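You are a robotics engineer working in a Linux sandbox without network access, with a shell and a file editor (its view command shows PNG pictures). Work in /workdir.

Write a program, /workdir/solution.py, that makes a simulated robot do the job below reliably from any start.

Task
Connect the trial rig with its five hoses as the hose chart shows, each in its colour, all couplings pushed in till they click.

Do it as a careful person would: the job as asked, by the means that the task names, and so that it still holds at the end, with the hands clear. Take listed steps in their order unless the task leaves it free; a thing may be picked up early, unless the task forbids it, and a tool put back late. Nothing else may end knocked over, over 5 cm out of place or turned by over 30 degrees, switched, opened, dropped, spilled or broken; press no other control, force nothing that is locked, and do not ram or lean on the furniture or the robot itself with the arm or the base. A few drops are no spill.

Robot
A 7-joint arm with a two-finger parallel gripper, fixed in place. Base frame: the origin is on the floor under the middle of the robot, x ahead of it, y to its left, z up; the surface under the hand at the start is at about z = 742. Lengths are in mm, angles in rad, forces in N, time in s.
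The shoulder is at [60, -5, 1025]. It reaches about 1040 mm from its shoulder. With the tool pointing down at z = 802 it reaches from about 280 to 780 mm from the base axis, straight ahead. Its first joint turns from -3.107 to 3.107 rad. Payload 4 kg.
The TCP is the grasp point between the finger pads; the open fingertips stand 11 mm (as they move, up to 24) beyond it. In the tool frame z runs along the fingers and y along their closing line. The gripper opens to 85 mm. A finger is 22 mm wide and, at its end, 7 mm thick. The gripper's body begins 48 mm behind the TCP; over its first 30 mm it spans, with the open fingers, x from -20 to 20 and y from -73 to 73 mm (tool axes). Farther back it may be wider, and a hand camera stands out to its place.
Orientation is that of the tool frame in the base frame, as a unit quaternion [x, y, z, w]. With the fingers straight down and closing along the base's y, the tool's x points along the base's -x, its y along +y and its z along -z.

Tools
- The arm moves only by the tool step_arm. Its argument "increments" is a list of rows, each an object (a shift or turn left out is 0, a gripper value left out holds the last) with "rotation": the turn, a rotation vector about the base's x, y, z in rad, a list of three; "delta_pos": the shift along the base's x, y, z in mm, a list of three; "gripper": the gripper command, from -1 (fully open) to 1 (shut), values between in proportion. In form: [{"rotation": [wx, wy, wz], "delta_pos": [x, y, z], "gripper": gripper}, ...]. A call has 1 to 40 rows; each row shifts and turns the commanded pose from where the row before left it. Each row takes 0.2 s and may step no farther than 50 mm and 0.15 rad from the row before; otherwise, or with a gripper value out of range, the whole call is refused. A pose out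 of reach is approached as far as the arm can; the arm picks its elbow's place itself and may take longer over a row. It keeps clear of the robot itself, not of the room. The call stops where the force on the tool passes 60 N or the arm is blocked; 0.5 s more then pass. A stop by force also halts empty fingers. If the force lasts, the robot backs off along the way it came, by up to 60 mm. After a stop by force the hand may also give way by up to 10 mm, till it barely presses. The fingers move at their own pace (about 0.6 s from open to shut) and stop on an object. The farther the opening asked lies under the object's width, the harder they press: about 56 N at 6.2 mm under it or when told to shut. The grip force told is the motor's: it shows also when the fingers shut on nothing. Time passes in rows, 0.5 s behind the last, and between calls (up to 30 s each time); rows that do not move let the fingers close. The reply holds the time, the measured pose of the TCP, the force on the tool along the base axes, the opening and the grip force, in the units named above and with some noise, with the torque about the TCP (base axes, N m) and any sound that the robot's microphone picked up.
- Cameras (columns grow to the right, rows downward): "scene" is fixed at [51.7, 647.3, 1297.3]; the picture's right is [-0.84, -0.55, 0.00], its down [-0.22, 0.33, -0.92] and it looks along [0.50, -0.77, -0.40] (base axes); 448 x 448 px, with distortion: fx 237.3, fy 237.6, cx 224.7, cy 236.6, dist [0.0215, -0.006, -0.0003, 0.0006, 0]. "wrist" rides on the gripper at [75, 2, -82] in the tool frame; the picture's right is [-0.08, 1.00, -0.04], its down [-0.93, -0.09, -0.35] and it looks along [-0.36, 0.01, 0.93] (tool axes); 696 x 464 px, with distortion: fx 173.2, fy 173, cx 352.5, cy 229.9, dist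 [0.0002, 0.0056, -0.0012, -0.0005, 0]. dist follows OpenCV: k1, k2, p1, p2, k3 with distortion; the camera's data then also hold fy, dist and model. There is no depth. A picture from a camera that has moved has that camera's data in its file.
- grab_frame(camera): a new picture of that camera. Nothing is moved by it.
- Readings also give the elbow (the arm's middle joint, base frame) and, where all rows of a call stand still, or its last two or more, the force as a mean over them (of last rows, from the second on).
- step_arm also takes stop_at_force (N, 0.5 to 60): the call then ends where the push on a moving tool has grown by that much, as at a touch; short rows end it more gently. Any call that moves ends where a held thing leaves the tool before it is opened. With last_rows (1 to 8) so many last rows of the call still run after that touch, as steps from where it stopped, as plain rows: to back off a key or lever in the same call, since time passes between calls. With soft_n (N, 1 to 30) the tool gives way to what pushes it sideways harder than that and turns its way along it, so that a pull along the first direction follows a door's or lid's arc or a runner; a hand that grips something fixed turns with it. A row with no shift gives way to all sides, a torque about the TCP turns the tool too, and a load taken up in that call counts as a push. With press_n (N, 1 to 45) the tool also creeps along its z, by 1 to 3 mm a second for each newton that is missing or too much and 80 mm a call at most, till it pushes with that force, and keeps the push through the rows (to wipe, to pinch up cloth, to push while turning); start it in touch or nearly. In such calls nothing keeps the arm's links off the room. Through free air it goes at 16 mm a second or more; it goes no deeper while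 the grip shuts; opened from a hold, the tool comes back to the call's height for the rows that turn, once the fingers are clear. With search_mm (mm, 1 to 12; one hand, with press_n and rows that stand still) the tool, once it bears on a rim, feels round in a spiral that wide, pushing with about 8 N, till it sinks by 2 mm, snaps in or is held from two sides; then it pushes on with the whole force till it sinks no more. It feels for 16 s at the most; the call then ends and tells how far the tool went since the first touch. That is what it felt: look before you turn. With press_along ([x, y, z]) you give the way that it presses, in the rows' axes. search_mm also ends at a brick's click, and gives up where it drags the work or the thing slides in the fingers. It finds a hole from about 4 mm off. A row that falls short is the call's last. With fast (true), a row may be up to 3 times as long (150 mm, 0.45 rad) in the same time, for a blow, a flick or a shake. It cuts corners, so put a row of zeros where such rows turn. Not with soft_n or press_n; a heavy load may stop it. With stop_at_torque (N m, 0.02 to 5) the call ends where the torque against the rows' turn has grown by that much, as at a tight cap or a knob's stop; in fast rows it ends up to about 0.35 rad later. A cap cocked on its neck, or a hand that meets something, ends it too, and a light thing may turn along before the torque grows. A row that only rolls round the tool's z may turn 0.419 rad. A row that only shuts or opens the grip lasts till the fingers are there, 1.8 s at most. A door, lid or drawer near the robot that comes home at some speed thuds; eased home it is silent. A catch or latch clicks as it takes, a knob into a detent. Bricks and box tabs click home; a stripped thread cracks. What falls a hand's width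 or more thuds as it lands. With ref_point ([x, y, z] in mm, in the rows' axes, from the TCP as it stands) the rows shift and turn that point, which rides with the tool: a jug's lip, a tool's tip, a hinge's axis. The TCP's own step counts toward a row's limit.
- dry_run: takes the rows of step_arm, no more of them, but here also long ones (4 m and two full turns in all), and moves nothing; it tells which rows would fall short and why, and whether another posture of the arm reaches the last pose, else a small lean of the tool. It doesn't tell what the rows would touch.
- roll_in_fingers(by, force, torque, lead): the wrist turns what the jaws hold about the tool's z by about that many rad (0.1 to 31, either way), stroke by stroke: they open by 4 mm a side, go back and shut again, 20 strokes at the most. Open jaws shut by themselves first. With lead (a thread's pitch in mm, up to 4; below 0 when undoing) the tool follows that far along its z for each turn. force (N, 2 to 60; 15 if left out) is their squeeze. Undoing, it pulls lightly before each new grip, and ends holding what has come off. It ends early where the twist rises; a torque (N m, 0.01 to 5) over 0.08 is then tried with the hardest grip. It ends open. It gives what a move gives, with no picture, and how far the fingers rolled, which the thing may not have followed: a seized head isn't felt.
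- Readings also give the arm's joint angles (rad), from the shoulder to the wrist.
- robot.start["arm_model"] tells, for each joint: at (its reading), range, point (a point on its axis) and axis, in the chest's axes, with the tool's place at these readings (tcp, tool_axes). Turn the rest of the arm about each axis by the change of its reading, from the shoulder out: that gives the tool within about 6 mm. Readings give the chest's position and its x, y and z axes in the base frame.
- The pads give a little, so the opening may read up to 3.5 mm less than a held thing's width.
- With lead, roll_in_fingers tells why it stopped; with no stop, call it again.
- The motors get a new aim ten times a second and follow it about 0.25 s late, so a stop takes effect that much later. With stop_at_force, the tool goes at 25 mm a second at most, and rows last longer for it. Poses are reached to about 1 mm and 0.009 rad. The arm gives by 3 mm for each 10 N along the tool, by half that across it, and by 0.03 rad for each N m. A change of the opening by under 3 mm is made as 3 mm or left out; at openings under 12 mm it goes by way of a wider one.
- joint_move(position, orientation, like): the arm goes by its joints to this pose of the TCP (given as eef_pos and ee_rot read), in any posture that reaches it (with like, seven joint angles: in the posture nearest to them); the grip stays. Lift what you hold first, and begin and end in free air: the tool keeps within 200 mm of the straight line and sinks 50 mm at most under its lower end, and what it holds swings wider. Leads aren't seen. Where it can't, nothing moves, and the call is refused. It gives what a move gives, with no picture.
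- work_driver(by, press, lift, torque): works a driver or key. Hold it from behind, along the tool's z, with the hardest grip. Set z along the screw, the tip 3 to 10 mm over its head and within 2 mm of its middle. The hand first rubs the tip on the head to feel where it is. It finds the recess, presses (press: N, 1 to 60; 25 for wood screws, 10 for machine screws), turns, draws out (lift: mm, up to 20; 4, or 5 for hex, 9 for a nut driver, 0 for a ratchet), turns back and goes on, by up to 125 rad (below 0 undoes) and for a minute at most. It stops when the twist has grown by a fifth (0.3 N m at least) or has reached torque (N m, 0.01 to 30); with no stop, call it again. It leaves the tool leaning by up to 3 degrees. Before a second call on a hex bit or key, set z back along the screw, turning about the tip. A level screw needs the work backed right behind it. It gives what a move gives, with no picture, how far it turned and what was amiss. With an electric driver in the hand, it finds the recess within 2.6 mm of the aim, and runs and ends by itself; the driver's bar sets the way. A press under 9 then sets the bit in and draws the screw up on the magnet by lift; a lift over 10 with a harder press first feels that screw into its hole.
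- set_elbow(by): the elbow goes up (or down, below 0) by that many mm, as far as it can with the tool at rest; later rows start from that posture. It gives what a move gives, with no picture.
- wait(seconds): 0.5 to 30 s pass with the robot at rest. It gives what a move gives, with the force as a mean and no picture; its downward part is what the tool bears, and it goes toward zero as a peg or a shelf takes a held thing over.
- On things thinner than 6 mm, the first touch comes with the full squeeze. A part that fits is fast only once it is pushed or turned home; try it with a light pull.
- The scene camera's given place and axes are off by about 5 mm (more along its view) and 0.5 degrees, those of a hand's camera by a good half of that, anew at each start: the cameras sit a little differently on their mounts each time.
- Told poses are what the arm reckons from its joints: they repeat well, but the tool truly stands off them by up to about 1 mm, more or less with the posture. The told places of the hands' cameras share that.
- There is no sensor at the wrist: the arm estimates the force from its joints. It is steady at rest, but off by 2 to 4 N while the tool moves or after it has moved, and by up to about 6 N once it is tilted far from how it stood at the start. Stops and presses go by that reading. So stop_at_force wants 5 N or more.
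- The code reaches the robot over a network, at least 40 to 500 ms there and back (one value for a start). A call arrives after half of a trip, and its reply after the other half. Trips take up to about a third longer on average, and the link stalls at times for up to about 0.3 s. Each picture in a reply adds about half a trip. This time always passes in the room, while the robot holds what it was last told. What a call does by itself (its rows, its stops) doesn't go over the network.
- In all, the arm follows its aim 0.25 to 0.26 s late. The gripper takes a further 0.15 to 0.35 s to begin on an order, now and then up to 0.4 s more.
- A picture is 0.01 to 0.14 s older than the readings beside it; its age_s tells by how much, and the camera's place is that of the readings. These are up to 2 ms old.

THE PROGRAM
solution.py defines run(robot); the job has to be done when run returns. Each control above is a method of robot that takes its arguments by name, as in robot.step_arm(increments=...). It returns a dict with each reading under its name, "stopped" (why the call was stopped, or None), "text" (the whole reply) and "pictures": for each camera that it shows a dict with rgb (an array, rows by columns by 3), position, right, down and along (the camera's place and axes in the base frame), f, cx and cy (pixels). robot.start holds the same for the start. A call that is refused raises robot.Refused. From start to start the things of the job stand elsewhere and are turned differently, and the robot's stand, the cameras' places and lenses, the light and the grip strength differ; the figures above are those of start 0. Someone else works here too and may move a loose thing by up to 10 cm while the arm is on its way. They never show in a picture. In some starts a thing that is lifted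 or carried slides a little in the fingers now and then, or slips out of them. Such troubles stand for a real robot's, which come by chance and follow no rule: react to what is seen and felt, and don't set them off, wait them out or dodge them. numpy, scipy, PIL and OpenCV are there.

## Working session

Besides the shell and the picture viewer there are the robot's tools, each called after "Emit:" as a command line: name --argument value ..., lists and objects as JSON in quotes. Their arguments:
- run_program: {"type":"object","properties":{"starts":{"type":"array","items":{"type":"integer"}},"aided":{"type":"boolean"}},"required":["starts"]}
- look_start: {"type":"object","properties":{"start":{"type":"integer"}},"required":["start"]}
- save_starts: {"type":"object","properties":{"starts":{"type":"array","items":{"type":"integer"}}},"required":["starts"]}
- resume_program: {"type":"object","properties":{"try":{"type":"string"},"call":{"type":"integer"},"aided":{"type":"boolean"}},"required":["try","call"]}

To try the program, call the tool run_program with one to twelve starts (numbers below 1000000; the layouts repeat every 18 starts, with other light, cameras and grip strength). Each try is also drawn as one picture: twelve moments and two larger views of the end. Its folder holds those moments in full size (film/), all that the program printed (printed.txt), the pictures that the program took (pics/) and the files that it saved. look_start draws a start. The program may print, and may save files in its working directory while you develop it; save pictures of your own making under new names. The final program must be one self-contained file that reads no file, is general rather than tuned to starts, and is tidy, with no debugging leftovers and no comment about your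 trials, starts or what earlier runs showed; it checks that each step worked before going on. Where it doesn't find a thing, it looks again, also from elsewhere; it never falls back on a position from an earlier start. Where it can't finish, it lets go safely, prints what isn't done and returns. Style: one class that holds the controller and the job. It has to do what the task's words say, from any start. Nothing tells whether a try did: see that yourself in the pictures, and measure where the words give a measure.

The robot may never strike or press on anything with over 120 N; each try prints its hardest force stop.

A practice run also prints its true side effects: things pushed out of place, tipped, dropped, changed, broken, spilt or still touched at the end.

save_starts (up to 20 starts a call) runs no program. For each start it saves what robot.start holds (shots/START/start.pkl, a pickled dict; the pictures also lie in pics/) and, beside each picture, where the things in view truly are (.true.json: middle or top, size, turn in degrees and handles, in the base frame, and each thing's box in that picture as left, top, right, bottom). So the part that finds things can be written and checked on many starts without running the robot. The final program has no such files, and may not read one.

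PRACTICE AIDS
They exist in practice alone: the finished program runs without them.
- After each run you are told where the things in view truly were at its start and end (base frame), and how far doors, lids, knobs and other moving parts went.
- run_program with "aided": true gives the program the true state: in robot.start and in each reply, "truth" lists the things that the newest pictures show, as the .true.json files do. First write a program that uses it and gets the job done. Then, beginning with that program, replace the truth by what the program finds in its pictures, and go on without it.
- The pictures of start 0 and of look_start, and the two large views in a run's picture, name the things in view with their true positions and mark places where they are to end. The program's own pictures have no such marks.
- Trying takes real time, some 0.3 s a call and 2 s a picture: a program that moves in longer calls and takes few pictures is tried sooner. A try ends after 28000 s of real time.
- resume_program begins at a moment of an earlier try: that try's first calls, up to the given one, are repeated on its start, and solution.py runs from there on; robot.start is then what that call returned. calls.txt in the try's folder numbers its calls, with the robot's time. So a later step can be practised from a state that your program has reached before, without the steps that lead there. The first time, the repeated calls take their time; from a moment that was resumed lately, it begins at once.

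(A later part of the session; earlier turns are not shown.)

```bash
cd /workdir && sed -n 1,520p solution.py
```

```text
"""Connect the trial rig with its five hoses as the hose chart shows.

Lengths are in mm and angles in rad. Places on the bench are given in the rig's
frame (s, t, h): s runs along the row of ports from left to right, t from the
ports' faces toward the robot, and h up from the bench.
"""
import itertools

import cv2
import numpy as np
from scipy import ndimage
from scipy.optimize import least_squares
from scipy.signal import find_peaks
from scipy.spatial import cKDTree
from scipy.spatial.transform import Rotation

UP = np.array([0.0, 0.0, 1.0])


def unit(v):
    return v / np.linalg.norm(v, axis=-1, keepdims=True)


def wrap(angle):
    return (angle + np.pi) % (2 * np.pi) - np.pi


def heading(yaw, dip=0.0):
    """Unit vector with that compass angle, pointing down by dip."""
    yaw, dip = np.broadcast_arrays(yaw, dip)
    return np.stack([np.cos(yaw) * np.cos(dip), np.sin(yaw) * np.cos(dip), -np.sin(dip)], -1)


def hand_axes(yaw, pitch, roll=0.0):
    """Tool axes with the fingers down, leaning ahead by pitch and to the left by roll."""
    return Rotation.from_euler('ZXY', [yaw, roll, -pitch]).as_matrix() @ np.diag([-1.0, 1.0, -1.0])


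class HoseJob:
    """The controller and the job."""

    # The rig and its chart.
    BENCH_GUESS = 740.0
    PORTS = 10
    PORT_HEIGHT, PORT_GAP, UNIT_SIZE = 38.5, 51.55, 72.0
    RING_RADIUS, BORE_RADIUS = 12.0, 4.0
    CHART_DISTANCE = 380.0

    # The hoses. Places on a coupling count from the middle of its sleeve toward its nose.
    COLOURS = ('yellow', 'green', 'red', 'blue', 'white')
    HOSE_LENGTH, HOSE_RADIUS, LEG_GAP = 312.0, 3.0, 62.0
    SLEEVE_RADIUS, SLEEVE_HALF, FERRULE_RADIUS = 8.1, 12.0, 4.5
    NOSE, NIPPLE, TAIL = 26.0, 13.5, 20.0
    # Balls that fill a coupling: their places and their radii.
    OUTLINE = np.array([[22.5, 16, 6, 0, -6, -15], [3.5, 3.5, 8.5, 8.5, 8.5, 4.5]])
    # Arcs of a held coupling that the hand's camera sees: place, radius, first and last angle from the top, weight.
    RIMS = ((12.0, 7.8, -1.1, 1.1, 1), (-12.2, 8.0, -1.1, 1.1, 0.5), (-12.2, 8.0, 1.65, 2.35, 0.25),
            (-12.2, 8.0, -2.35, -1.65, 0.25), (-12.5, 5.0, -1.1, 1.1, 1), (-20.5, 3.0, -1.0, 1.0, 1))

    # Seeing: the hoses' hues in degrees, the maps that follow those of the hoses, and the grid over the bench.
    HUES = (280, 228, 346, 128)
    BRASS, BENCH, SEEN = 5, 6, 7
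    CELL, STRIDE = 2.0, 6.0
    LEVELS = np.arange(-30.0, 86.0, 2.0)

    # The arm: its joint angles at work, and free places (x, y, h, pitch) at which it can change to them.
    POSTURE = [-0.3, 0.3, -0.8, 1.9, -2.65, -0.8, -0.6]
    STAGING = ((400, 100, 360, 0.4), (480, 100, 400, 0.9), (500, 100, 420, 1.3), (420, -100, 400, 0.6))
    WIDE, MOST_TURN, MOST_BEND = 85.0, 1.8, 2.0

    # Handling: offsets (s, h) at which the tip is tried at a port, and pushes (force, nod).
    CARRY_HEIGHT, HOP_HEIGHT = 310.0, 78.0
    DABS = ((0, 0.5), (0, 2.5), (0, -1.5), (2, 0.5), (-2, 0.5), (0, 4.5), (0, -3.5), (2, 2.5), (-2, 2.5), (2, -1.5),
            (-2, -1.5))
    PUSHES = ((35.0, 0.03), (45.0, 0.045))
    ROUNDS, IDLE_ROUNDS = 60, 9

    def __init__(self, robot):
        self.robot = robot
        self.reading = robot.start
        self.aim = self.pose()
        model = robot.start['arm_model']
        joints = np.array(model['point'])
        self.shoulder = joints[1] + robot.start['chest position']
        self.arm_length = np.linalg.norm(joints[3] - joints[1]) + np.linalg.norm(joints[5] - joints[3])
        self.hand_length = np.linalg.norm(joints[5] - model['tcp'])
        position, axes = self.pose()
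        self.eye = (robot.start['pictures']['wrist']['position'] - position) @ axes
        self.eye_error = np.zeros(6)
        self.origin, self.yaw = np.array([0.0, 0.0, self.BENCH_GUESS]), 0.0
        self.size, self.port_height = 1.0, self.PORT_HEIGHT
        self.ports = self.links = self.plan = self.bench_colour = self.bench_span = None
        self.ends, self.bodies = [], {}
        self.clicked, self.misses, self.parked = set(), [], []
        self.pushes, self.idle = [0] * self.PORTS, 0
        self.click_heard = self.doubted = self.weak_grip = False
        self.random = np.random.default_rng(0)

    # ------------------------------------------------------------------ arm

    def pose(self):
        return np.array(self.reading['eef_pos']), Rotation.from_quat(self.reading['ee_rot']).as_matrix()

    def step(self, rows, **options):
        """Run rows and keep track of the commanded pose. Returns whether they ran to their end."""
        self.reading = self.robot.step_arm(increments=rows, **options)
        self.click_heard |= 'snap' in str(self.reading.get('heard'))
        arrived = not self.reading['stopped'] and 'out of reach' not in self.reading['text']
        position, axes = self.aim
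        for row in rows:
            position = position + row.get('delta_pos', 0.0)
            axes = Rotation.from_rotvec(row.get('rotation', [0, 0, 0])).as_matrix() @ axes
        self.aim = (position, axes) if arrived and 'press_n' not in options else self.pose()
        return arrived

    def move(self, *path, pace=35.0, opening=None, **options):
        """Go through (position, axes) poses in straight lines, pace mm a row. Returns whether the hand got there."""
        rows, (position, axes) = [], self.aim
        for goal, goal_axes in path:
            shift, turn = goal - position, Rotation.from_matrix(goal_axes @ axes.T).as_rotvec()
            count = int(max(1, np.ceil(np.linalg.norm(shift) / pace), np.ceil(np.linalg.norm(turn) / 0.13)))
            rows += [{'delta_pos': (shift / count).tolist(), 'rotation': (turn / count).tolist()} for _ in range(count)]
            position, axes = goal, goal_axes
        if opening is not None:
            rows[0]['gripper'] = 1 - opening / 42.5
        return all(self.step(rows[first:first + 40], **options) for first in range(0, len(rows), 40))

    def set_opening(self, opening):
        self.step([{'gripper': 1 - opening / 42.5}])

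    def spare_reach(self, position, axes):
        """How much farther out the hand could go, by the arm's length and by the bend of its wrist."""
        wrist = position - self.hand_length * axes[:, 2] - self.shoulder
        stretch = min(np.linalg.norm(wrist) / self.arm_length, 1)
        forearm = stretch * unit(wrist) - np.sqrt(1 - stretch ** 2) * unit(np.cross(np.cross(wrist, UP), wrist))
        return min(self.arm_length - np.linalg.norm(wrist), 150 * (self.MOST_BEND - np.arccos(forearm @ axes[:, 2])))

    def first_in_reach(self, hands):
        """The first of some poses of the hand that is well within reach, else the one that comes nearest to that."""
        return max(hands, key=lambda hand: min(self.spare_reach(*hand), 15))

    def within_reach(self, hand):
        """A pose of the hand, drawn in toward the robot as far as is needed."""
        position, axes = hand
        inward = (self.shoulder - position) * [1, 1, 0]
        distances = np.arange(0, max(np.linalg.norm(inward) - 350, 1), 5)
        return self.first_in_reach((position + distance * unit(inward), axes) for distance in distances)

    def elbow_circle(self):
        """The wrist and the elbow from the shoulder, and how far the elbow is swung from its highest place."""
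        (position, axes), elbow = self.pose(), self.reading['elbow'] - self.shoulder
        wrist = position - self.hand_length * axes[:, 2] - self.shoulder
        aside = unit(np.cross(wrist, UP))
        return wrist, elbow, np.arctan2(elbow @ aside, elbow @ np.cross(aside, unit(wrist)))

    def swing_elbow(self, least, load=lambda forearms: 0):
        """Swing the elbow out by at least some angle, to where the load is lowest; not with the upper arm upright."""
        wrist, elbow, swing = self.elbow_circle()
        changes = np.arange(least, 1.16, 0.02) - swing
        elbows = Rotation.from_rotvec(np.outer(changes, unit(wrist))).apply(elbow)
        best = np.argmin(load(unit(wrist - elbows)) + 0.1 * np.abs(changes))
        if abs(changes[best]) > 0.12 and swing > 0.05 and self.reading['joint angles'][1] > 0.2:
            self.reading = self.robot.set_elbow(by=float(elbows[best, 2] - elbow[2]))

    def brace(self):
        """Let the wrist's joints share the load of a push toward the rig."""
        along = self.pose()[1][:, 2]
        moment = np.cross(along, heading(self.yaw))

        def load(forearms):
            return np.abs([forearms, unit(np.cross(forearms, along))] @ moment).max(0).clip(0.62)

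        self.swing_elbow(0.2, load)

    def take_posture(self):
        """Keep the wrist turned over and the elbow out to the right: so the joints stay far from their stops."""
        for x, y, h, pitch in np.repeat(self.STAGING, 2, axis=0):
            *_, twist, bend, _ = self.reading['joint angles']
            if (bend < 0 or np.cos(twist) < 0) and self.elbow_circle()[2] > -0.3:
                return self.swing_elbow(0.6)
            position, axes = np.array([x, y, self.origin[2] + h]), hand_axes(0.0, pitch)
            try:
                self.reading = self.robot.joint_move(position=position.tolist(), like=self.POSTURE,
                                                     orientation=Rotation.from_matrix(axes).as_quat().tolist())
                self.aim = self.pose()
            except self.robot.Refused:
                self.move((position, axes))

    # --------------------------------------------------------------- camera

    def rig_axes(self):
        return np.array([heading(self.yaw - np.pi / 2), -heading(self.yaw), UP])

    def to_base(self, place):
        return self.origin + np.asarray(place, float) @ self.rig_axes()

    def to_rig(self, point):
        return (point - self.origin) @ self.rig_axes().T

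    def shoot(self):
        return self.make_view(self.robot.grab_frame(camera='wrist')['pictures']['wrist'])

    def make_view(self, picture):
        told = Rotation.from_matrix(np.array([picture['right'], picture['down'], picture['along']])).as_matrix()
        view = {'rgb': np.asarray(picture['rgb'], np.float32), 'told': (np.array(picture['position']), told),
                'lens': np.array([[picture['f'], 0, picture['cx']], [0, picture.get('fy', picture['f']), picture['cy']],
                                  [0, 0, 1]]), 'dist': np.array(picture.get('dist', np.zeros(5)), float),
                'hand': self.pose(), 'opening': self.reading['opening']}
        return self.mounted(view, self.eye_error)

    @staticmethod
    def mounted(view, error):
        """The view with the error of the camera's mount (shift and turn in its own axes) taken out."""
        position, axes = view['told']
        return dict(view, at=position + error[:3] @ axes, axes=Rotation.from_rotvec(error[3:]).as_matrix() @ axes)

    @staticmethod
    def project(view, points):
        """Pixels of points; those far outside the field of view land far outside the picture."""
        local = (points - view['at']) @ view['axes'].T
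        depth = np.maximum(local[..., 2], 1e-3)
        x, y = local[..., 0] / depth, local[..., 1] / depth
        r2 = x * x + y * y
        k1, k2, p1, p2, k3 = view['dist']
        gain = 1 + r2 * (k1 + r2 * (k2 + r2 * k3))
        lens = view['lens']
        u = lens[0, 0] * (x * gain + 2 * p1 * x * y + p2 * (r2 + 2 * x * x)) + lens[0, 2]
        v = lens[1, 1] * (y * gain + 2 * p2 * x * y + p1 * (r2 + 2 * y * y)) + lens[1, 2]
        return np.stack([np.where(r2 < 2.6, u, -99.0), np.where(r2 < 2.6, v, -99.0)], -1)

    @staticmethod
    def cast(view, pixels, point, normal=UP):
        """Where the rays through pixels meet a plane."""
        flat = cv2.undistortPoints(np.asarray(pixels, float).reshape(-1, 1, 2), view['lens'], view['dist'])[:, 0]
        rays = np.column_stack([flat, np.ones(len(flat))]) @ view['axes']
        return view['at'] + rays * ((point - view['at']) @ normal / (rays @ normal))[:, None]

    @staticmethod
    def sample(image, pixels, outside=0.0):
        """Values of an image at a two-dimensional array of pixels."""
        return cv2.remap(image, pixels.astype(np.float32), None, cv2.INTER_LINEAR, borderValue=(outside,) * 4)

    def look_from(self, place, turn=0.0, pitch=0.0, roll=0.0, opening=None):
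        """Take a picture with the camera at a place of the rig's frame."""
        axes = hand_axes(self.yaw + turn, pitch, roll)
        self.move(self.within_reach((self.to_base(place) - axes @ self.eye, axes)), opening=opening)
        return self.shoot()

    # ------------------------------------------------------------------ rig

    def ring_candidates(self, view):
        """Places at the ports' height of brass spots of a ring's size on a dark ground."""
        rgb = cv2.GaussianBlur(view['rgb'], (0, 0), 0.7)
        warmth = (rgb[..., 0] - rgb[..., 2]) / (rgb[..., 0] + rgb[..., 2] + 30)
        light = rgb[..., :2].mean(-1)
        found = []
        for level in (0.22, 0.15, 0.08, 0.3):
            count, labels, stats, middles = cv2.connectedComponentsWithStats((warmth > level).astype(np.uint8))
            places = self.cast(view, middles, UP * (self.origin[2] + self.PORT_HEIGHT))
            for k in range(1, count):
                x, y, w, h, area = stats[k]
                depth = (places[k] - view['at']) @ view['axes'][2]
                radius = self.RING_RADIUS * view['lens'][0, 0] / max(depth, 1.0)
                if not (80 < depth < 900 and 0.8 < area / radius ** 2 < 5 and 1.4 < max(w, h) / radius < 4):
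                    continue
                window = np.s_[max(y - 4, 0):y + h + 4, max(x - 4, 0):x + w + 4]
                spot = labels[window] == k
                around = ndimage.binary_dilation(spot, iterations=3) & ~ndimage.binary_dilation(spot)
                if (np.median(light[window][around]) < 0.85 * np.percentile(light[window][spot], 70)
                        and np.median(warmth[window][around]) < np.percentile(warmth[window][spot], 70) - 0.13
                        and all(np.linalg.norm(places[k] - other) > 15 for other in found)):
                    found.append(places[k])
        return np.array(found).reshape(-1, 3)

    @staticmethod
    def longest_row(places):
        """The most places that lie well apart on one line."""
        best = places[:0]
        for a, b in itertools.combinations(places, 2):
            if not 80 < np.linalg.norm(b - a) < 720:
                continue
            along = unit(b - a)
            run = (places - a) @ along
            near = (np.abs(np.cross(along, places - a)[:, 2]) < 7) & (run > -1) & (run < (b - a) @ along + 1)
            row = places[near][np.argsort(run[near])]
            row = row[np.r_[True, np.diff(row @ along) > 35]]
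            if len(row) > len(best):
                best = row
        return best

    def face_row(self, row):
        """Set the rig's frame by a row of ports; returns their s."""
        middle = row.mean(0)
        along = np.linalg.svd(row - middle)[2][0]
        ahead = np.cross(UP, along)
        ahead *= np.sign(ahead @ (middle - self.shoulder))
        self.yaw = np.arctan2(ahead[1], ahead[0])
        self.origin = middle - UP * self.PORT_HEIGHT
        self.origin = self.to_base([self.to_rig(row)[:, 0].min(), 0, 0])
        return np.sort(self.to_rig(row)[:, 0])

    def find_row(self):
        """Find the row of ports roughly; returns their s, or None."""
        for swing in (0.0, -0.7, 0.6, -1.3, 1.2):
            self.move((np.array([*(390 * heading(swing + 0.25)[:2]), self.origin[2] + 270]), hand_axes(swing, 0.3)))
            row = self.longest_row(self.ring_candidates(self.shoot()))
            if len(row) < 5:
                continue
            span, seen = self.face_row(row)[-1], np.zeros((0, 3))
            for s in (span / 2, span / 2 - 200, span / 2 + 200, span / 2 - 330, span / 2 + 330):
                seen = np.vstack([seen, self.ring_candidates(self.look_from([s, 240, 270], pitch=0.4))])
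                row = self.longest_row(seen[np.abs(self.to_rig(seen)[:, 1]) < 40])
                if len(row) == self.PORTS:
                    return self.face_row(row)
        return None

    def port_place(self, port):
        return np.array([self.ports[port], 0.0, self.port_height])

    def beside_rig(self, s):
        return (s > -self.UNIT_SIZE) & (s < self.ports[-1] + self.UNIT_SIZE)

    def sight_ring(self, view, port, reach):
        """The pixel of a port's middle, sought within reach mm of where it is expected, or None."""
        grid = np.arange(-reach - 15, reach + 15.1, 0.5)
        across, up = np.meshgrid(grid, grid)
        place = self.port_place(port)
        pixels = self.project(view, self.to_base(place + np.stack([across, 0 * up, up], -1)))
        rim = self.project(view, self.to_base(place + [[-14, 0, 0], [14, 0, 0], [0, 0, -14], [0, 0, 14]]))
        size = np.linalg.svd([rim[1] - rim[0], rim[3] - rim[2]])[1][1]
        off_axis = unit(self.to_base(place) - view['at']) @ view['axes'][2]
        if size < 8 or off_axis < 0.66 or rim.min() < 2 or (rim > np.array(view['rgb'].shape[1::-1]) - 3).any():
            return None
        patch = self.sample(view['rgb'] @ np.float32([1.0, 0.3, -0.7]), pixels)
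        radius = np.hypot(across, up)[2 * reach:-2 * reach, 2 * reach:-2 * reach]
        ring = np.float32((radius > self.BORE_RADIUS) & (radius < self.RING_RADIUS))
        match = cv2.matchTemplate(patch, cv2.GaussianBlur(ring, (0, 0), 30 / size), cv2.TM_CCOEFF_NORMED)
        i, k = np.unravel_index(match.argmax(), match.shape)
        if match[i, k] < 0.82 or not (0 < i < 4 * reach and 0 < k < 4 * reach):
            return None
        peak = [n + (a - c) / (2 * (a - 2 * b + c)) for n, (a, b, c) in
                ((k, match[i, k - 1:k + 2]), (i, match[i - 1:i + 2, k]))]
        return self.project(view, self.to_base(place + [peak[0] / 2 - reach, 0, peak[1] / 2 - reach]))

    def adjust(self, views, reach):
        """Fit the rig's frame, the ports and the camera's mount to the rings in all views."""
        views = [self.mounted(view, self.eye_error) for view in views]
        sights = [{port: pixel for port in range(self.PORTS)
                   if (pixel := self.sight_ring(view, port, reach)) is not None} for view in views]
        guess = np.r_[np.zeros(6), self.origin, self.yaw, self.ports[1:]]
        spread = np.r_[[2.5] * 3, [0.005] * 3, [20.0] * 3, 0.05, [20.0] * (self.PORTS - 1)]

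        def misses(x):
            values = guess + x * spread
            self.eye_error, self.origin, self.yaw = values[:6], values[6:9], values[9]
            self.ports = np.r_[0.0, values[10:]]
            middles = self.to_base([self.port_place(port) for port in range(self.PORTS)])
            return np.concatenate([0.3 * x] + [
                (self.project(self.mounted(view, self.eye_error), middles[list(seen)]) - list(seen.values())).ravel()
                for view, seen in zip(views, sights) if seen])

        left = misses(least_squares(misses, np.zeros(len(guess)), loss='soft_l1', f_scale=0.5).x)[len(guess):]
        counts = [sum(port in seen for seen in sights) for port in range(self.PORTS)]
        return min(counts) >= 2 and np.median(np.abs(left)) < 0.7

    def find_rig(self):
        """Find the ports and measure them from many sides."""
        for lift in (0, 30, -20):
            self.ports = self.find_row()
            if self.ports is None:
                continue
            end = self.ports[-1]
            stations = [(end - 90, 150, 190, 0, 0.45, 0), (end - 30, 150, 210, 0.7, 0.45, 0),
                        (end - 260, 150, 210, -0.7, 0.45, 0), (end / 2, 120, 240, 0, 0.1, 0.45),
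                        (end / 2, 190, 170, 0, 0.7, 0), (end / 2, 120, 240, 0, 0.1, -0.45),
                        (260, 150, 210, 0.7, 0.45, 0), (60, 150, 210, -0.7, 0.45, 0), (110, 150, 190, 0, 0.45, 0)]
            views = [self.look_from([s, t, h + lift], *turns) for s, t, h, *turns in stations]
            if [self.adjust(views, reach) for reach in (20, 12, 5)][-1]:
                self.gauge_size()
                return True
        return False

    def gauge_size(self):
        """The gap between the two ports of a unit tells the size of the parts, and so how high the ports are."""
        self.size = np.clip(np.sort(np.diff(self.ports))[:4].mean() / self.PORT_GAP, 0.92, 1.08)
        rise = (self.size - 1) * (self.PORT_HEIGHT - self.SLEEVE_RADIUS)
        self.origin, self.port_height = self.origin - rise * UP, self.port_height + rise

    # ---------------------------------------------------------------- chart

    def scan_chart(self, view):
        """Scan the chart like a bar code. Returns the colours of each line that crosses all ten drawn hose ends."""
        s, h = np.meshgrid(np.arange(-250.0, self.ports[-1] + 250), np.arange(50.0, 800.0, 2))
        readings = []
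        for slope in np.linspace(-0.06, 0.06, 7):
            plane = np.stack([s, np.full_like(s, -self.CHART_DISTANCE), h + slope * (s - s.mean())], -1)
            rgb = self.sample(view['rgb'], self.project(view, self.to_base(plane)))
            pale = cv2.GaussianBlur(rgb, (0, 0), 1).min(-1)
            outlines = cv2.findContours(np.uint8(pale > 0.7 * np.percentile(pale, 97)), cv2.RETR_EXTERNAL,
                                        cv2.CHAIN_APPROX_SIMPLE)[0]
            if not outlines:
                continue
            sheet = cv2.fillPoly(np.zeros(s.shape, np.uint8), [max(outlines, key=cv2.contourArea)], 1)
            sheet = cv2.erode(sheet, np.ones((7, 21)))
            rgb = cv2.blur(rgb, (3, 3)) + 10
            ink = np.log(cv2.morphologyEx(rgb, cv2.MORPH_CLOSE, np.ones((1, 25))) / rgb)
            ink = ndimage.gaussian_filter1d(ink, 3, 1) * sheet[..., None]
            for line in ink[sheet.any(1)]:
                marks = line[find_peaks(line.mean(1), prominence=0.035, distance=14)[0]]
                colours = tuple(self.ink_colour(mark) for mark in marks)
                if sorted(colours) == sorted(2 * list(range(len(self.COLOURS)))):
                    readings.append(colours)
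        return readings

    def ink_colour(self, ink):
        """The hose's colour that a mark stands for, from how much red, green and blue it takes from the paper."""
        if np.ptp(ink) < 0.08:
            return self.COLOURS.index('white')
        hue = np.arctan2(ink[1] - ink[2], ink[1] - ink[0])
        return int(np.abs(wrap(hue - np.radians(self.HUES))).argmin())

    def read_chart(self):
        """Set the two ports of each hose. Two pictures have to agree."""
        stations = ((0, 0, 1.0), (60, -30, 1.1), (-60, -30, 1.1), (0, 80, 0.9), (150, 0, 1.2), (-150, 0, 1.2))
        verdicts = []
        for shift, t, pitch in stations:
            readings = self.scan_chart(self.look_from([self.ports[-1] / 2 + shift, t, 400], pitch=pitch))
            verdict = max(readings, key=readings.count, default=None)
            if readings.count(verdict) < 4:
                continue
            if verdict in verdicts:
                self.links = [np.flatnonzero(np.array(verdict) == colour) for colour in range(len(self.COLOURS))]
                return True
            verdicts.append(verdict)
        return False

    # ---------------------------------------------------------------- hoses

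    @staticmethod
    def finger_tip(opening):
        """How far the fingertips stand beyond the TCP."""
        return np.interp(opening, [0, 16, 32, 50, 70, 85], [23.5, 23.5, 23.0, 21.0, 16.0, 10.0])

    def clear_of_hand(self, view):
        """Mask of the pixels that the gripper doesn't hide."""
        rows, columns = view['rgb'].shape[:2]
        pixels = np.stack(np.meshgrid(np.arange(1.5, columns, 4), np.arange(1.5, rows, 4)), -1)
        position, axes = view['hand']
        points = self.cast(view, pixels, position + 11 * axes[:, 0], axes[:, 0])
        ahead = (points - view['at']) @ view['axes'][2] > 0
        _, y, z = ((points - position) @ axes).T
        y, back, half = np.abs(y), self.finger_tip(view['opening']) - z, view['opening'] / 2
        hand = (z < -42) | ((back > -2) & (y > 0.62 * half - 1) & ((y < half + 17) | (back > 36)))
        clear = np.uint8(~(hand & ahead)).reshape(pixels.shape[:2])
        clear = cv2.resize(cv2.erode(clear, np.ones((3, 3))), (columns, rows), interpolation=cv2.INTER_NEAREST)
        clear[:3] = 0
        return clear.astype(np.float32)

    def classify(self, view):
        """The view with maps (0 to 255) of how much each pixel looks like each hose, like brass and like the bench.

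        Hues are taken against the bench's own colour, which takes out the cast of light and camera.
        """
        def ramp(value, low, high):
            return np.clip((value - low) / (high - low), 0, 1)

        rgb = cv2.GaussianBlur(view['rgb'], (0, 0), 0.6) + 10
        seen = self.clear_of_hand(view)
        tint = np.log(rgb[..., [0, 2]] / rgb[..., 1:2])
        strip = np.stack(np.meshgrid(np.arange(-150, self.ports[-1] + 250, 6), np.arange(20, 200, 6), [0]), -1)[:, :, 0]
        pixels = self.project(view, self.to_base(strip))
        on_bench = self.sample(seen, pixels) > 0.99
        tones = np.dstack([tint, rgb[..., 0]])
        if on_bench.sum() > 50:
            self.bench_colour = np.median(self.sample(tones, pixels)[on_bench], 0)
        elif self.bench_colour is None:
            self.bench_colour = np.median(tones[seen > 0], 0)
        tint -= self.bench_colour[:2]
        strength, hue = cv2.cartToPolar(tint[..., 0].copy(), tint[..., 1].copy(), angleInDegrees=True)
        lit = ramp(rgb.max(-1), 40, 65)

        def hued(middle, width, low, high, soft=10):
            return ramp(np.abs((hue - middle + 180) % 360 - 180), width + soft, width) * ramp(strength, low, high) * lit

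        light = rgb[..., 0] / self.bench_colour[2]
        pale = np.minimum(rgb[..., 0], 1.15 * rgb[..., 1])
        ground = cv2.medianBlur(np.uint8(np.clip(pale, 0, 255)), 61).astype(np.float32)
        ground = np.maximum(ground, 0.9 * self.bench_colour[2])
        white = (ramp(pale / ground, 1.12, 1.34) * ramp(strength, 0.46, 0.34)
                 * ramp(tint[..., 0] - tint[..., 1], -0.04, 0.05))
        gloss = 10 * np.clip(light - 1.5, -0.4, 0.6)  # yellow and brass are close in hue, but yellow is brighter
        yellow, green, red, blue = self.HUES
        maps = [hued(yellow + gloss, 11, 0.28, 0.5, 8) * (1 - white), hued(green, 22, 0.2, 0.55),
                hued(red, 22, 0.25, 0.7), hued(blue, 24, 0.13, 0.34), white, hued(304 + gloss, 14, 0.25, 0.55),
                ramp(strength, 0.16, 0.1) * ramp(light, 0.45, 0.6), np.ones_like(seen)]
        return dict(view, rgb=None, maps=np.dstack([np.uint8(255 * seen * layer + 0.5) for layer in maps]))

    def carve(self, views, low, high):
        """Rebuild the hoses over the bench from s = low to high out of several views.

        Returns the grid's corner, a volume per colour that is high inside that hose, and a map of the bare bench.
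        """
        corner = np.array([low, -80.0, self.LEVELS[0]])
        s, t = np.meshgrid(np.arange(low, high, self.CELL), np.arange(corner[1], 410, self.CELL))
        sheets = []
        for view in views:
            maps = view['maps'].copy()
            maps[..., self.BRASS] = maps[..., self.SEEN] - maps[..., :self.BENCH].max(-1)
            lookup = cv2.initUndistortRectifyMap(view['lens'], view['dist'], None, view['lens'], maps.shape[1::-1],
                                                 cv2.CV_32FC2)[0]
            lookup[np.linalg.norm(lookup - view['lens'][:2, 2], axis=-1) > 1.35 * view['lens'][0, 0]] = -9
            sheets.append([self.sample(np.ascontiguousarray(half), lookup) for half in np.dsplit(maps, 2)])
        volumes, bench = np.zeros((len(self.COLOURS), len(self.LEVELS), *s.shape), np.uint8), None
        for layer, level in enumerate(self.LEVELS):
            sums = np.zeros((2, *s.shape, 4), np.uint16)
            for view, halves in zip(views, sheets):
                start = self.to_base([corner[0], corner[1], level]) - view['at']
                warp = view['lens'] @ view['axes'] @ np.column_stack([*(self.CELL * self.rig_axes()[:2]), start])
                for total, half in zip(sums, halves):
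                    total += cv2.warpPerspective(half, warp, s.shape[::-1],
```

```bash
cd /workdir && sed -n 520,860p solution.py
```

```text
                    total += cv2.warpPerspective(half, warp, s.shape[::-1],
                                                 flags=cv2.INTER_LINEAR | cv2.WARP_INVERSE_MAP)
            *hits, misses, bare, seen = np.float32(cv2.split(sums[0]) + cv2.split(sums[1])) / 255
            volumes[:, layer] = [255 * hit / (hit + 1.5 * misses + 0.7) for hit in hits]
            if level == 0:
                bench = bare / np.maximum(seen, 1)
        volumes[..., (t < 4) & self.beside_rig(s)] = 0
        return corner, volumes, bench

    def coupling_score(self, views, poses):
        """How well couplings with these poses (s, t, h, turn, dip) explain the views, 1 at best."""
        middle = self.to_base(poses[:, :3])
        axis = heading(self.yaw + poses[:, 3], poses[:, 4])
        half, radius = self.SLEEVE_HALF, self.SLEEVE_RADIUS
        total, weight = 0.0, 20.0
        for view in views:
            ray = unit(middle - view['at'])
            side = np.cross(axis, ray)
            slant = np.clip((axis * ray).sum(1) / np.linalg.norm(side, axis=1), -2, 2)
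            front = half + np.where(slant > 0, radius, 3.5) * slant
            rear = -half + np.where(slant > 0, 5.0, radius) * slant
            tip, end = self.NOSE + 2 * np.abs(slant), half + 5.3 * np.abs(slant)
            # along the axis, across it, weight of the hose's colour, weight of brass
            probes = [(a, b, w, 0) for a in (-9, -4.5, 0, 4.5, 9) for b, w in
                      ((0, 1), (radius - 1.4, 1), (1.4 - radius, 1), (radius + 1.6, -1), (-radius - 1.6, -1))]
            probes += [(way * (end + a), b, w, 0) for way in (-1, 1) for b in (-6, 6) for a, w in ((-2, 1), (2.5, -1))]
            probes += [(front - 2, 0, 1, 0), (rear + 2, 0, 1, 0), (front + 2.5, 0, -1, 1), (rear - 2.5, 0, -1, 1),
                       ((front + tip) / 2, 0, 0, 1.5), (tip - 2.5, 0, -1, 1.5), (tip + 3, 0, -1, -1.5),
                       (-self.TAIL - 5, 0, 1.5, 0), (-self.TAIL - 10, 0, 1.5, 0)]
            along = np.stack([np.broadcast_to(probe[0], slant.shape) for probe in probes], 1)
            across, own, brass = np.array([probe[1:] for probe in probes], float).T
            points = middle[:, None] + along[..., None] * axis[:, None] + across[:, None] * unit(side)[:, None]
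            found = self.sample(view['probe'], self.project(view, points)) / 255
            sharpness = np.minimum(view['lens'][0, 0] / np.linalg.norm(middle - view['at'], axis=1), 1.3) / 0.7
            sharpness = sharpness ** 2 / (1 + 0.5 * slant ** 2)
            total = total + sharpness * (found[..., 0] @ own + found[..., 1] @ brass)
            weight = weight + sharpness * (found[..., 2] @ (np.maximum(own, 0) + np.maximum(brass, 0)))
        return total / weight

    def probed(self, view, colour):
        """The view made ready for coupling_score: where the colour is, where brass is, and what is not hidden."""
        maps = view['maps']
        hidden = np.delete(maps[..., :self.BRASS], colour, -1).max(-1) * (1 - maps[..., self.BRASS] / 255)
        shown = np.uint8(maps[..., self.SEEN] - 0.7 * hidden)
        return dict(view, probe=np.dstack([maps[..., [colour, self.BRASS]], shown]))

    def views_of(self, views, place):
        """The nearest views that show a place."""
        point = self.to_base(place)
        return [view for view in sorted(views, key=lambda view: np.linalg.norm(view['at'] - point))
                if unit(point - view['at']) @ view['axes'][2] > 0.6
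                and self.sample(view['maps'][..., self.SEEN], self.project(view, point[None, None]))[0, 0] > 127][:5]

    def refine_coupling(self, views, pose):
        """The best pose near a given one, and its score."""
        random = np.random.default_rng(0)
        pose, scatter = np.array(pose, float), np.diag([3.0, 3.0, 3.0, 0.15, 0.15])
        for _ in range(12):
            tries = pose + random.standard_normal((160, 5)) @ scatter.T
            best = tries[np.argsort(-self.coupling_score(views, tries))[:20]]
            scatter = np.linalg.cholesky(0.7 * (best - pose).T @ (best - pose) / len(best) + 0.2 * scatter @ scatter.T)
            pose = best.mean(0)
        pose[3] = wrap(pose[3])
        return pose, self.coupling_score(views, pose[None])[0]

    def find_couplings(self, views, corner, volume):
        """Poses and scores of what may be a hose's couplings, the surest first."""
        thick = ndimage.gaussian_filter(np.maximum(volume - 0.3, 0), 2.2)
        peaks = np.argwhere((thick == ndimage.maximum_filter(thick, (9, 5, 5))) & (thick > 0.15))
        peaks = sorted(peaks, key=lambda peak: -thick[tuple(peak)])[:5]
        tries = np.array(list(itertools.product((-7, 0, 7), (-7, 0, 7), [0], np.arange(24) * np.pi / 12,
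                                                (-0.4, 0, 0.4, 0.8))))
        found = []
        for peak in peaks:
            place = corner + self.CELL * peak[::-1]
            near = self.views_of(views, place)
            if len(near) < 2:
                continue
            poses = tries + np.r_[place, 0, 0]
            scores = self.coupling_score(near, poses)
            for _ in range(3):
                start = poses[scores.argmax()]
                found.append(self.refine_coupling(near, start))
                alike = np.abs(wrap(poses[:, 3] - start[3])) < 1.0
                scores[alike & (np.linalg.norm(poses[:, :2] - start[:2], axis=1) < 12)] = -1
        kept = []
        for pose, score in sorted(found, key=lambda entry: -entry[1]):
            if score > 0.42 and all(np.linalg.norm(pose[:3] - other[:3]) > 13 for other in kept):
                kept.append(np.r_[pose, score])
        return kept

    @staticmethod
    def axis_of(pose):
        """The way that a coupling of pose (s, t, h, turn, dip) points, in the rig's frame."""
        return heading(pose[..., 3], pose[..., 4])[..., [1, 0, 2]] * [-1, -1, 1]

    def along(self, pose, distance):
        """Places on a coupling's axis, counted from the middle of its sleeve toward its nose."""
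        return pose[:3] + np.multiply.outer(distance, self.axis_of(pose))

    def trace(self, corner, volume, start, goal=None):
        """Follow a hose from one coupling's tail, to the other's if known. Returns poses that point to the start."""
        stride, count = self.STRIDE, round(self.HOSE_LENGTH / self.STRIDE)
        volume = ndimage.gaussian_filter(volume, 0.6)
        bends = np.array(list(itertools.product(np.linspace(-0.4, 0.4, 9), (-0.15, 0, 0.15))))
        paths, merit = np.r_[self.along(start, -self.TAIL), start[3:5]][None, None], np.zeros(1)
        best, best_merit = paths[0], -np.inf
        for done in range(1, count + (1 if goal is None else 7)):
            parent = np.repeat(np.arange(len(paths)), len(bends))
            poses, bend = paths[parent, -1], np.tile(bends, (len(paths), 1))
            poses[:, 3:] += bend
            poses[:, :3] -= stride * self.axis_of(poses)
            indices = ((poses[:, :3] - corner) / self.CELL).T[::-1]
            inside = ndimage.map_coordinates(volume, indices, order=1, mode='nearest')
            merit = merit[parent] + inside - 0.6 - 3 * (bend ** 2).sum(1) - 0.001 * np.abs(poses[:, 2] - 3)
            rank = merit
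            if goal is not None:
                gap = np.linalg.norm(poses[:, :3] - self.along(goal, -self.TAIL), axis=1)
                rank = merit - 0.1 * np.maximum(gap - stride * (count + 6 - done), 0)
            order = np.argsort(-rank)
            cells = np.round(poses[order, :4] / [2.5, 2.5, 2.5, 0.2]) @ [1, 1e3, 1e6, 1e9]
            keep = order[np.sort(np.unique(cells, return_index=True)[1])[:400]]
            paths, merit = np.concatenate([paths[parent[keep]], poses[keep, None]], 1), merit[keep]
            if done >= count - (0 if goal is None else 6):
                final = merit
                if goal is not None:
                    final = merit - 0.3 * gap[keep] - 3 * self.axis_of(poses[keep]) @ self.axis_of(goal)
                if final.max() > best_merit:
                    best, best_merit = paths[final.argmax()], final.max()
        return best

    def find_hose(self, views, colour, corner, volume):
        """The ends of a hose. Each has the hose's body as balls (s, t, h, radius), counted from its own nose."""
        volume = volume / np.float32(255)
        poses = self.find_couplings([self.probed(view, colour) for view in views], corner, volume)
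        if not poses:
            return []
        for pair in itertools.combinations(poses[:3], 2):
            path = self.trace(corner, volume, *pair)
            if np.linalg.norm(path[-1, :3] - self.along(pair[1], -self.TAIL)) < 10:
                whole = True
                break
        else:
            pair, whole = [pose for pose in poses[:2] if pose[5] > 0.5], False
            path = self.trace(corner, volume, poses[0])
        heads = [np.column_stack([self.along(pose, self.OUTLINE[0]), self.OUTLINE[1]]) for pose in pair]
        hose = np.column_stack([path[:, :3], np.full(len(path), self.HOSE_RADIUS)])
        body = np.vstack(heads[:1] + [hose] + [head[::-1] for head in heads[1:]])
        curl = path[-1, 3] - path[0, 3]
        return [{'colour': colour, 'pose': self.rested(pose), 'body': body[::way], 'side': way * np.copysign(1, curl),
                 'whole': whole, 'plain': whole and 1.6 < abs(curl) < 4.6, 'port': self.port_of(pose)}
                for pose, way in zip(pair, (1, -1))]

    def rested(self, pose):
        """A coupling's pose, put straight into its port or flat on the bench if it is seen nearly so."""
        (s, t, h, turn, dip), port = pose[:5], self.port_of(pose)
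        if port is not None:
            return np.array([self.ports[port], t, self.port_height, 0, 0])
        if h < self.SLEEVE_RADIUS + self.SLEEVE_HALF * abs(dip) + 3.5 and abs(dip) < 0.25:
            dip -= np.clip(dip, -0.06, 0.035)
            h = self.SLEEVE_RADIUS + self.SLEEVE_HALF * abs(dip)
        return np.array([s, t, h, turn, dip])

    def port_of(self, pose):
        """The port in which a coupling's nose is, or None."""
        port = int(np.abs(self.ports - pose[0]).argmin())
        off_seat = np.linalg.norm(pose[:3] - self.port_place(port) - [0, self.SLEEVE_HALF, 0])
        return port if off_seat < (20 if port in self.clicked else 13) else None

    def survey(self, low, high):
        """Look over the bench from s = low to high and note how the hoses lie."""
        self.take_posture()
        stops = np.linspace(low, high, int((high - low) / 90) + 2) + self.random.uniform(-20, 20)
        stations = [([s, 265, 250], 0.05) for s in stops[::2]] + [([s, 115, 240], -0.1) for s in stops[1::2][::-1]]
        views = [self.classify(self.look_from(place, pitch=pitch, opening=self.WIDE)) for place, pitch in stations]
        corner, volumes, bench = self.carve(views, low - 200, high + 300)
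        s, t = (corner[k] + self.CELL * np.arange(bench.shape[1 - k]) for k in (0, 1))
        self.bench_span = np.sort(np.r_[s[bench[(t > 30) & (t < 220)].mean(0) > 0.5], self.ports])[[0, -1]]
        volumes[..., (s < self.bench_span[0]) | (s > self.bench_span[1])] = 0
        self.ends = [end for colour, volume in enumerate(volumes)
                     for end in self.find_hose(views, colour, corner, volume)]
        self.bodies = {end['colour']: end['body'] for end in self.ends}

    # ---------------------------------------------------------------- grips

    def hand_at(self, grip, pose):
        """The hand's pose that holds the gripped part at a pose (s, t, h, turn, dip)."""
        axes = hand_axes(self.yaw + pose[3], grip['lean'] - pose[4])
        place = self.to_base(self.along(np.asarray(pose, float), grip['shift']))
        return place - (self.finger_tip(2 * grip['radius']) - grip['depth']) * axes[:, 2], axes

    def clearance(self, hand, opening, balls):
        """The gaps between the hand, with all that is between its fingers, and some balls."""
        x, y, z = ((self.to_base(balls[:, :3]) - hand[0]) @ hand[1]).T
        back = self.finger_tip(opening) - z
        gaps = []
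        for start, width, thickness in ((0, 11, 6.5), (9, 11, 12.5), (35, 20, 15), (41, 20, 32), (55, 20, 45)):
            beyond = np.array([np.abs(x) - width, np.abs(y) - opening / 2 - thickness, start - back])
            gaps.append(np.linalg.norm(np.maximum(beyond, 0), axis=0) + np.minimum(beyond.max(0), 0))
        gaps.append(np.linalg.norm(np.array([x, y, z]).T - self.eye, axis=1) - 25)
        return np.min(gaps, 0) - balls[:, 3]

    def give(self, balls):
        """How far balls may be pushed aside: a raised hose bends easily, though not near its ports."""
        _, t, h, radius = balls.T
        return np.clip(np.minimum(h / 4 - 1, t / 5 - 9), 0, 8) * (radius == self.HOSE_RADIUS)

    def can_stand(self, hand):
        """Whether the hand reaches a pose and keeps off the rig there."""
        corners = [(x, y * side, z) for side in (-1, 1) for xs, y, z in
                   (((-11, 11), 22, 24), ((-20, 20), 45, -12), ((-40, 40), 60, -55), ((-70, 100), 45, -95)) for x in xs]
        s, t, h = self.to_rig(hand[0] + np.array(corners) @ hand[1].T).T
        hits = self.beside_rig(s) & (((t < 1) & (h < self.UNIT_SIZE + 10)) | (t < -55))
        return self.spare_reach(*hand) > 8 and not hits.any()

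    def other_hoses(self, colour):
        return np.vstack([np.zeros((0, 4))] + [body for other, body in self.bodies.items() if other != colour])

    def grips(self, end):
        """All ways to take a hose near one end. Those marked as true hold the coupling so that it can be plugged."""
        body, others = end['body'], self.other_hoses(end['colour'])
        run = np.r_[0, np.cumsum(np.linalg.norm(np.diff(body[:, :3], axis=0), axis=1))] - self.OUTLINE[0, 0]
        # pose of the part, shift of the fingers along it, its radius, how far it is behind the sleeve, cost
        spots = [(end['pose'], shift, self.SLEEVE_RADIUS, 0, cost) for shift, cost in
                 ((-3, 0), (-6, 1), (-9, 3), (-14, 5), (4, 2), (11, 5), (15, 8))]
        spots.append((end['pose'], -25, self.FERRULE_RADIUS, 0, 7))
        for k in range(9, len(body) // 2, 2):
            s, t, h = unit(body[k - 2, :3] - body[k + 2, :3])
            pose = np.r_[body[k, :3], np.arctan2(-s, -t), -np.arcsin(h)]
            spots.append((pose, 0, self.HOSE_RADIUS, run[k], 3 + run[k] / 3))
        # room on either side of the part, and how far the hand is off its middle
        straddles = ((7, 0), (4, 0), (2, 0), (4, 3.5), (4, -3.5), (4, 6), (4, -6))
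        for (pose, shift, radius, behind, cost), pitch, (margin, aside) in itertools.product(
                spots, (-0.15, 0.0, 0.1, 0.2, 0.3, 0.4, 0.5, 0.6), straddles):
            if aside and radius < self.SLEEVE_RADIUS:
                continue
            balls = np.vstack([others, body[(run > behind - shift + 30) | ((run < behind - 30) & (behind > 0))]])
            tried = self.tries_at(self.along(pose, shift))
            backward = abs(wrap(pose[3])) > self.MOST_TURN
            pose = np.r_[pose[:3] + aside * heading(-pose[3]), pose[3:]]
            if backward:
                pose, shift = np.r_[pose[:3], wrap(pose[3] + np.pi), -pose[4]], -shift
            depth = min(8.0, (max(self.along(pose, shift)[2], radius) - 11 * abs(np.sin(pitch))) / np.cos(pitch))
            grip = {'end': end, 'pose': pose, 'shift': shift, 'radius': radius, 'behind': behind, 'backward': backward,
                    'lean': pitch + pose[4], 'depth': depth, 'opening': 2 * (radius + margin)}
            hand = self.hand_at(grip, pose)
            if depth < 1.5 or (radius == self.SLEEVE_RADIUS and self.cover(grip) < 6) or not self.can_stand(hand):
                continue
            gaps = self.clearance(hand, grip['opening'], balls)
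            grip['gap'] = np.min(gaps + self.give(balls), initial=20)
            grip['true'] = self.cover(grip) > 12.5 and shift < 0 and not backward and grip['lean'] - shift / 30 > 0.33
            grip['cost'] = (cost + 0.5 * (7 - margin) + 0.8 * abs(aside) + 8 * abs(grip['lean'] - 0.25) + 4 * tried
                            + max(0, 4 - depth) + 3 * max(0, 2 - grip['gap']) + 0.7 * np.max(2 - gaps, initial=0))
            yield grip

    def tries_at(self, place):
        return sum(np.linalg.norm(miss - place) < 7 for miss in self.misses)

    def shoulder_grip(self, end):
        """The grip for a coupling that is part way in: with the pads' corners behind its sleeve, or else on it."""
        shift, radius = (-4, self.SLEEVE_RADIUS) if self.pushes[end['port']] % 2 else (-28, self.FERRULE_RADIUS)
        return {'end': end, 'pose': end['pose'], 'shift': shift, 'radius': radius, 'behind': 0, 'backward': False,
                'lean': 0.55, 'depth': 3 + radius, 'opening': 2 * (radius + 6)}

    def cover(self, grip):
        """The length over which the pads bear on the sleeve's sides."""
        ahead = np.arange(-self.SLEEVE_HALF - 0.75, self.SLEEVE_HALF + 1, 0.5) - grip['shift']
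        on_pad = (np.abs(ahead * np.cos(grip['lean'])) < 11) & (grip['depth'] - ahead * np.sin(grip['lean']) > 1)
        return 0.5 * on_pad.sum() * (grip['radius'] == self.SLEEVE_RADIUS)

    def regauge(self, grip, views):
        """See by its rims whether the held coupling has tipped or slid in the fingers, and mend the grip's figures."""
        def leaning(lean):
            return np.stack([-np.cos(lean), 0 * lean, np.sin(lean)], -1)

        tilts, rises = np.mgrid[np.clip(grip['lean'] - 0.72, -0.3, -0.04):0.9:0.02, -8:8.1:0.4].reshape(2, -1)
        tip, across = self.finger_tip(grip['width']), np.array([0, 1, 0])
        middle = [0, 0, tip - grip['depth']] - grip['shift'] * leaning(grip['lean'])
        upward = unit(np.cross(middle - self.eye, across))
        middles, leans = middle + np.outer(rises, upward), grip['lean'] - tilts
        scores = -np.abs(tilts) - 0.1 * np.abs(rises)
        for view in views:
            image, (position, axes) = np.log(cv2.GaussianBlur(view['rgb'], (0, 0), 0.5) + 10), view['hand']
            for along, radius, first, last, weight in self.RIMS:
                cos, sin = heading(np.linspace(first, last, 9)).T[:2, :, None]
                rim = radius * (cos * leaning(leans - np.pi / 2)[:, None] + sin * across)
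                rim = middles[:, None] + self.size * (along * leaning(leans)[:, None] + rim)
                outer, inner = (self.sample(image, self.project(view, position + (rim + step) @ axes.T))
                                for step in np.multiply.outer([0.7, -0.7], cos * upward + sin * across))
                edge = (outer - inner).mean(1)
                scores += weight * np.linalg.norm(edge - 0.5 * edge.mean(1, keepdims=True), axis=1) ** 0.5
        best = scores.argmax()
        if abs(tilts[best]) > 0.07 or abs(rises[best]) > 1.7:
            (x, _, z), lean = middles[best], leans[best]
            grip.update(lean=lean, shift=x / np.cos(lean), depth=tip - z - x * np.tan(lean))
        self.weak_grip |= tilts[best] > 0.25

    def overlaid(self, end):
        """For each hose that lies on this one, how much it is in the way when this end is lifted."""
        body, found = end['body'], {}
        for colour, other in {**self.bodies, end['colour']: body}.items():
            apart = np.linalg.norm(body[:, None, :2] - other[:, :2], axis=-1)
            under, over = np.nonzero((apart < 0.75 * (body[:, 3:] + other[:, 3])) & (other[:, 2] > body[:, 2:3] + 2))
            if colour == end['colour']:
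                under = under[over > under + 12]
            if len(under):
                found[colour] = 20 - 8 * under.min() / len(body)
        return found

    # ------------------------------------------------------------- handling

    def drawn_back(self, hand, distance):
        return hand[0] - distance * hand[1][:, 2], hand[1]

    def settle(self):
        """Take out what the hand stands off its commanded pose."""
        goal = self.aim[0]
        for _ in range(2):
            self.step([{'delta_pos': np.clip(goal - self.pose()[0], -4, 4).tolist()}])

    def still_there(self, end):
        view = self.probed(self.classify(self.shoot()), end['colour'])
        nudges = np.array(list(itertools.product((-2, 0, 2), (-2, 0, 2), [0], [0], [0])))
        views = self.views_of([view], end['pose'][:3])
        return not views or self.coupling_score(views, end['pose'] + nudges).max() > 0.25

    def take(self, grip):
        """Take hold, unless the coupling has moved. Returns whether the hand holds what it should."""
        hand = self.hand_at(grip, grip['pose'])
        self.take_posture()
        self.move(self.within_reach(self.drawn_back(hand, 110)), opening=self.WIDE)
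        self.doubted = not self.doubted and grip['end']['port'] is None and not self.still_there(grip['end'])
        if self.doubted:
            return False
        self.move(self.within_reach(self.drawn_back(hand, 60)), opening=grip['opening'], pace=10)
        if not self.move(self.drawn_back(hand, 16), pace=5, stop_at_force=15):
            return False
        self.settle()
        if not self.move(self.drawn_back(self.aim, -16), pace=2.5, stop_at_force=15):
            return False
        self.set_opening(0)
```

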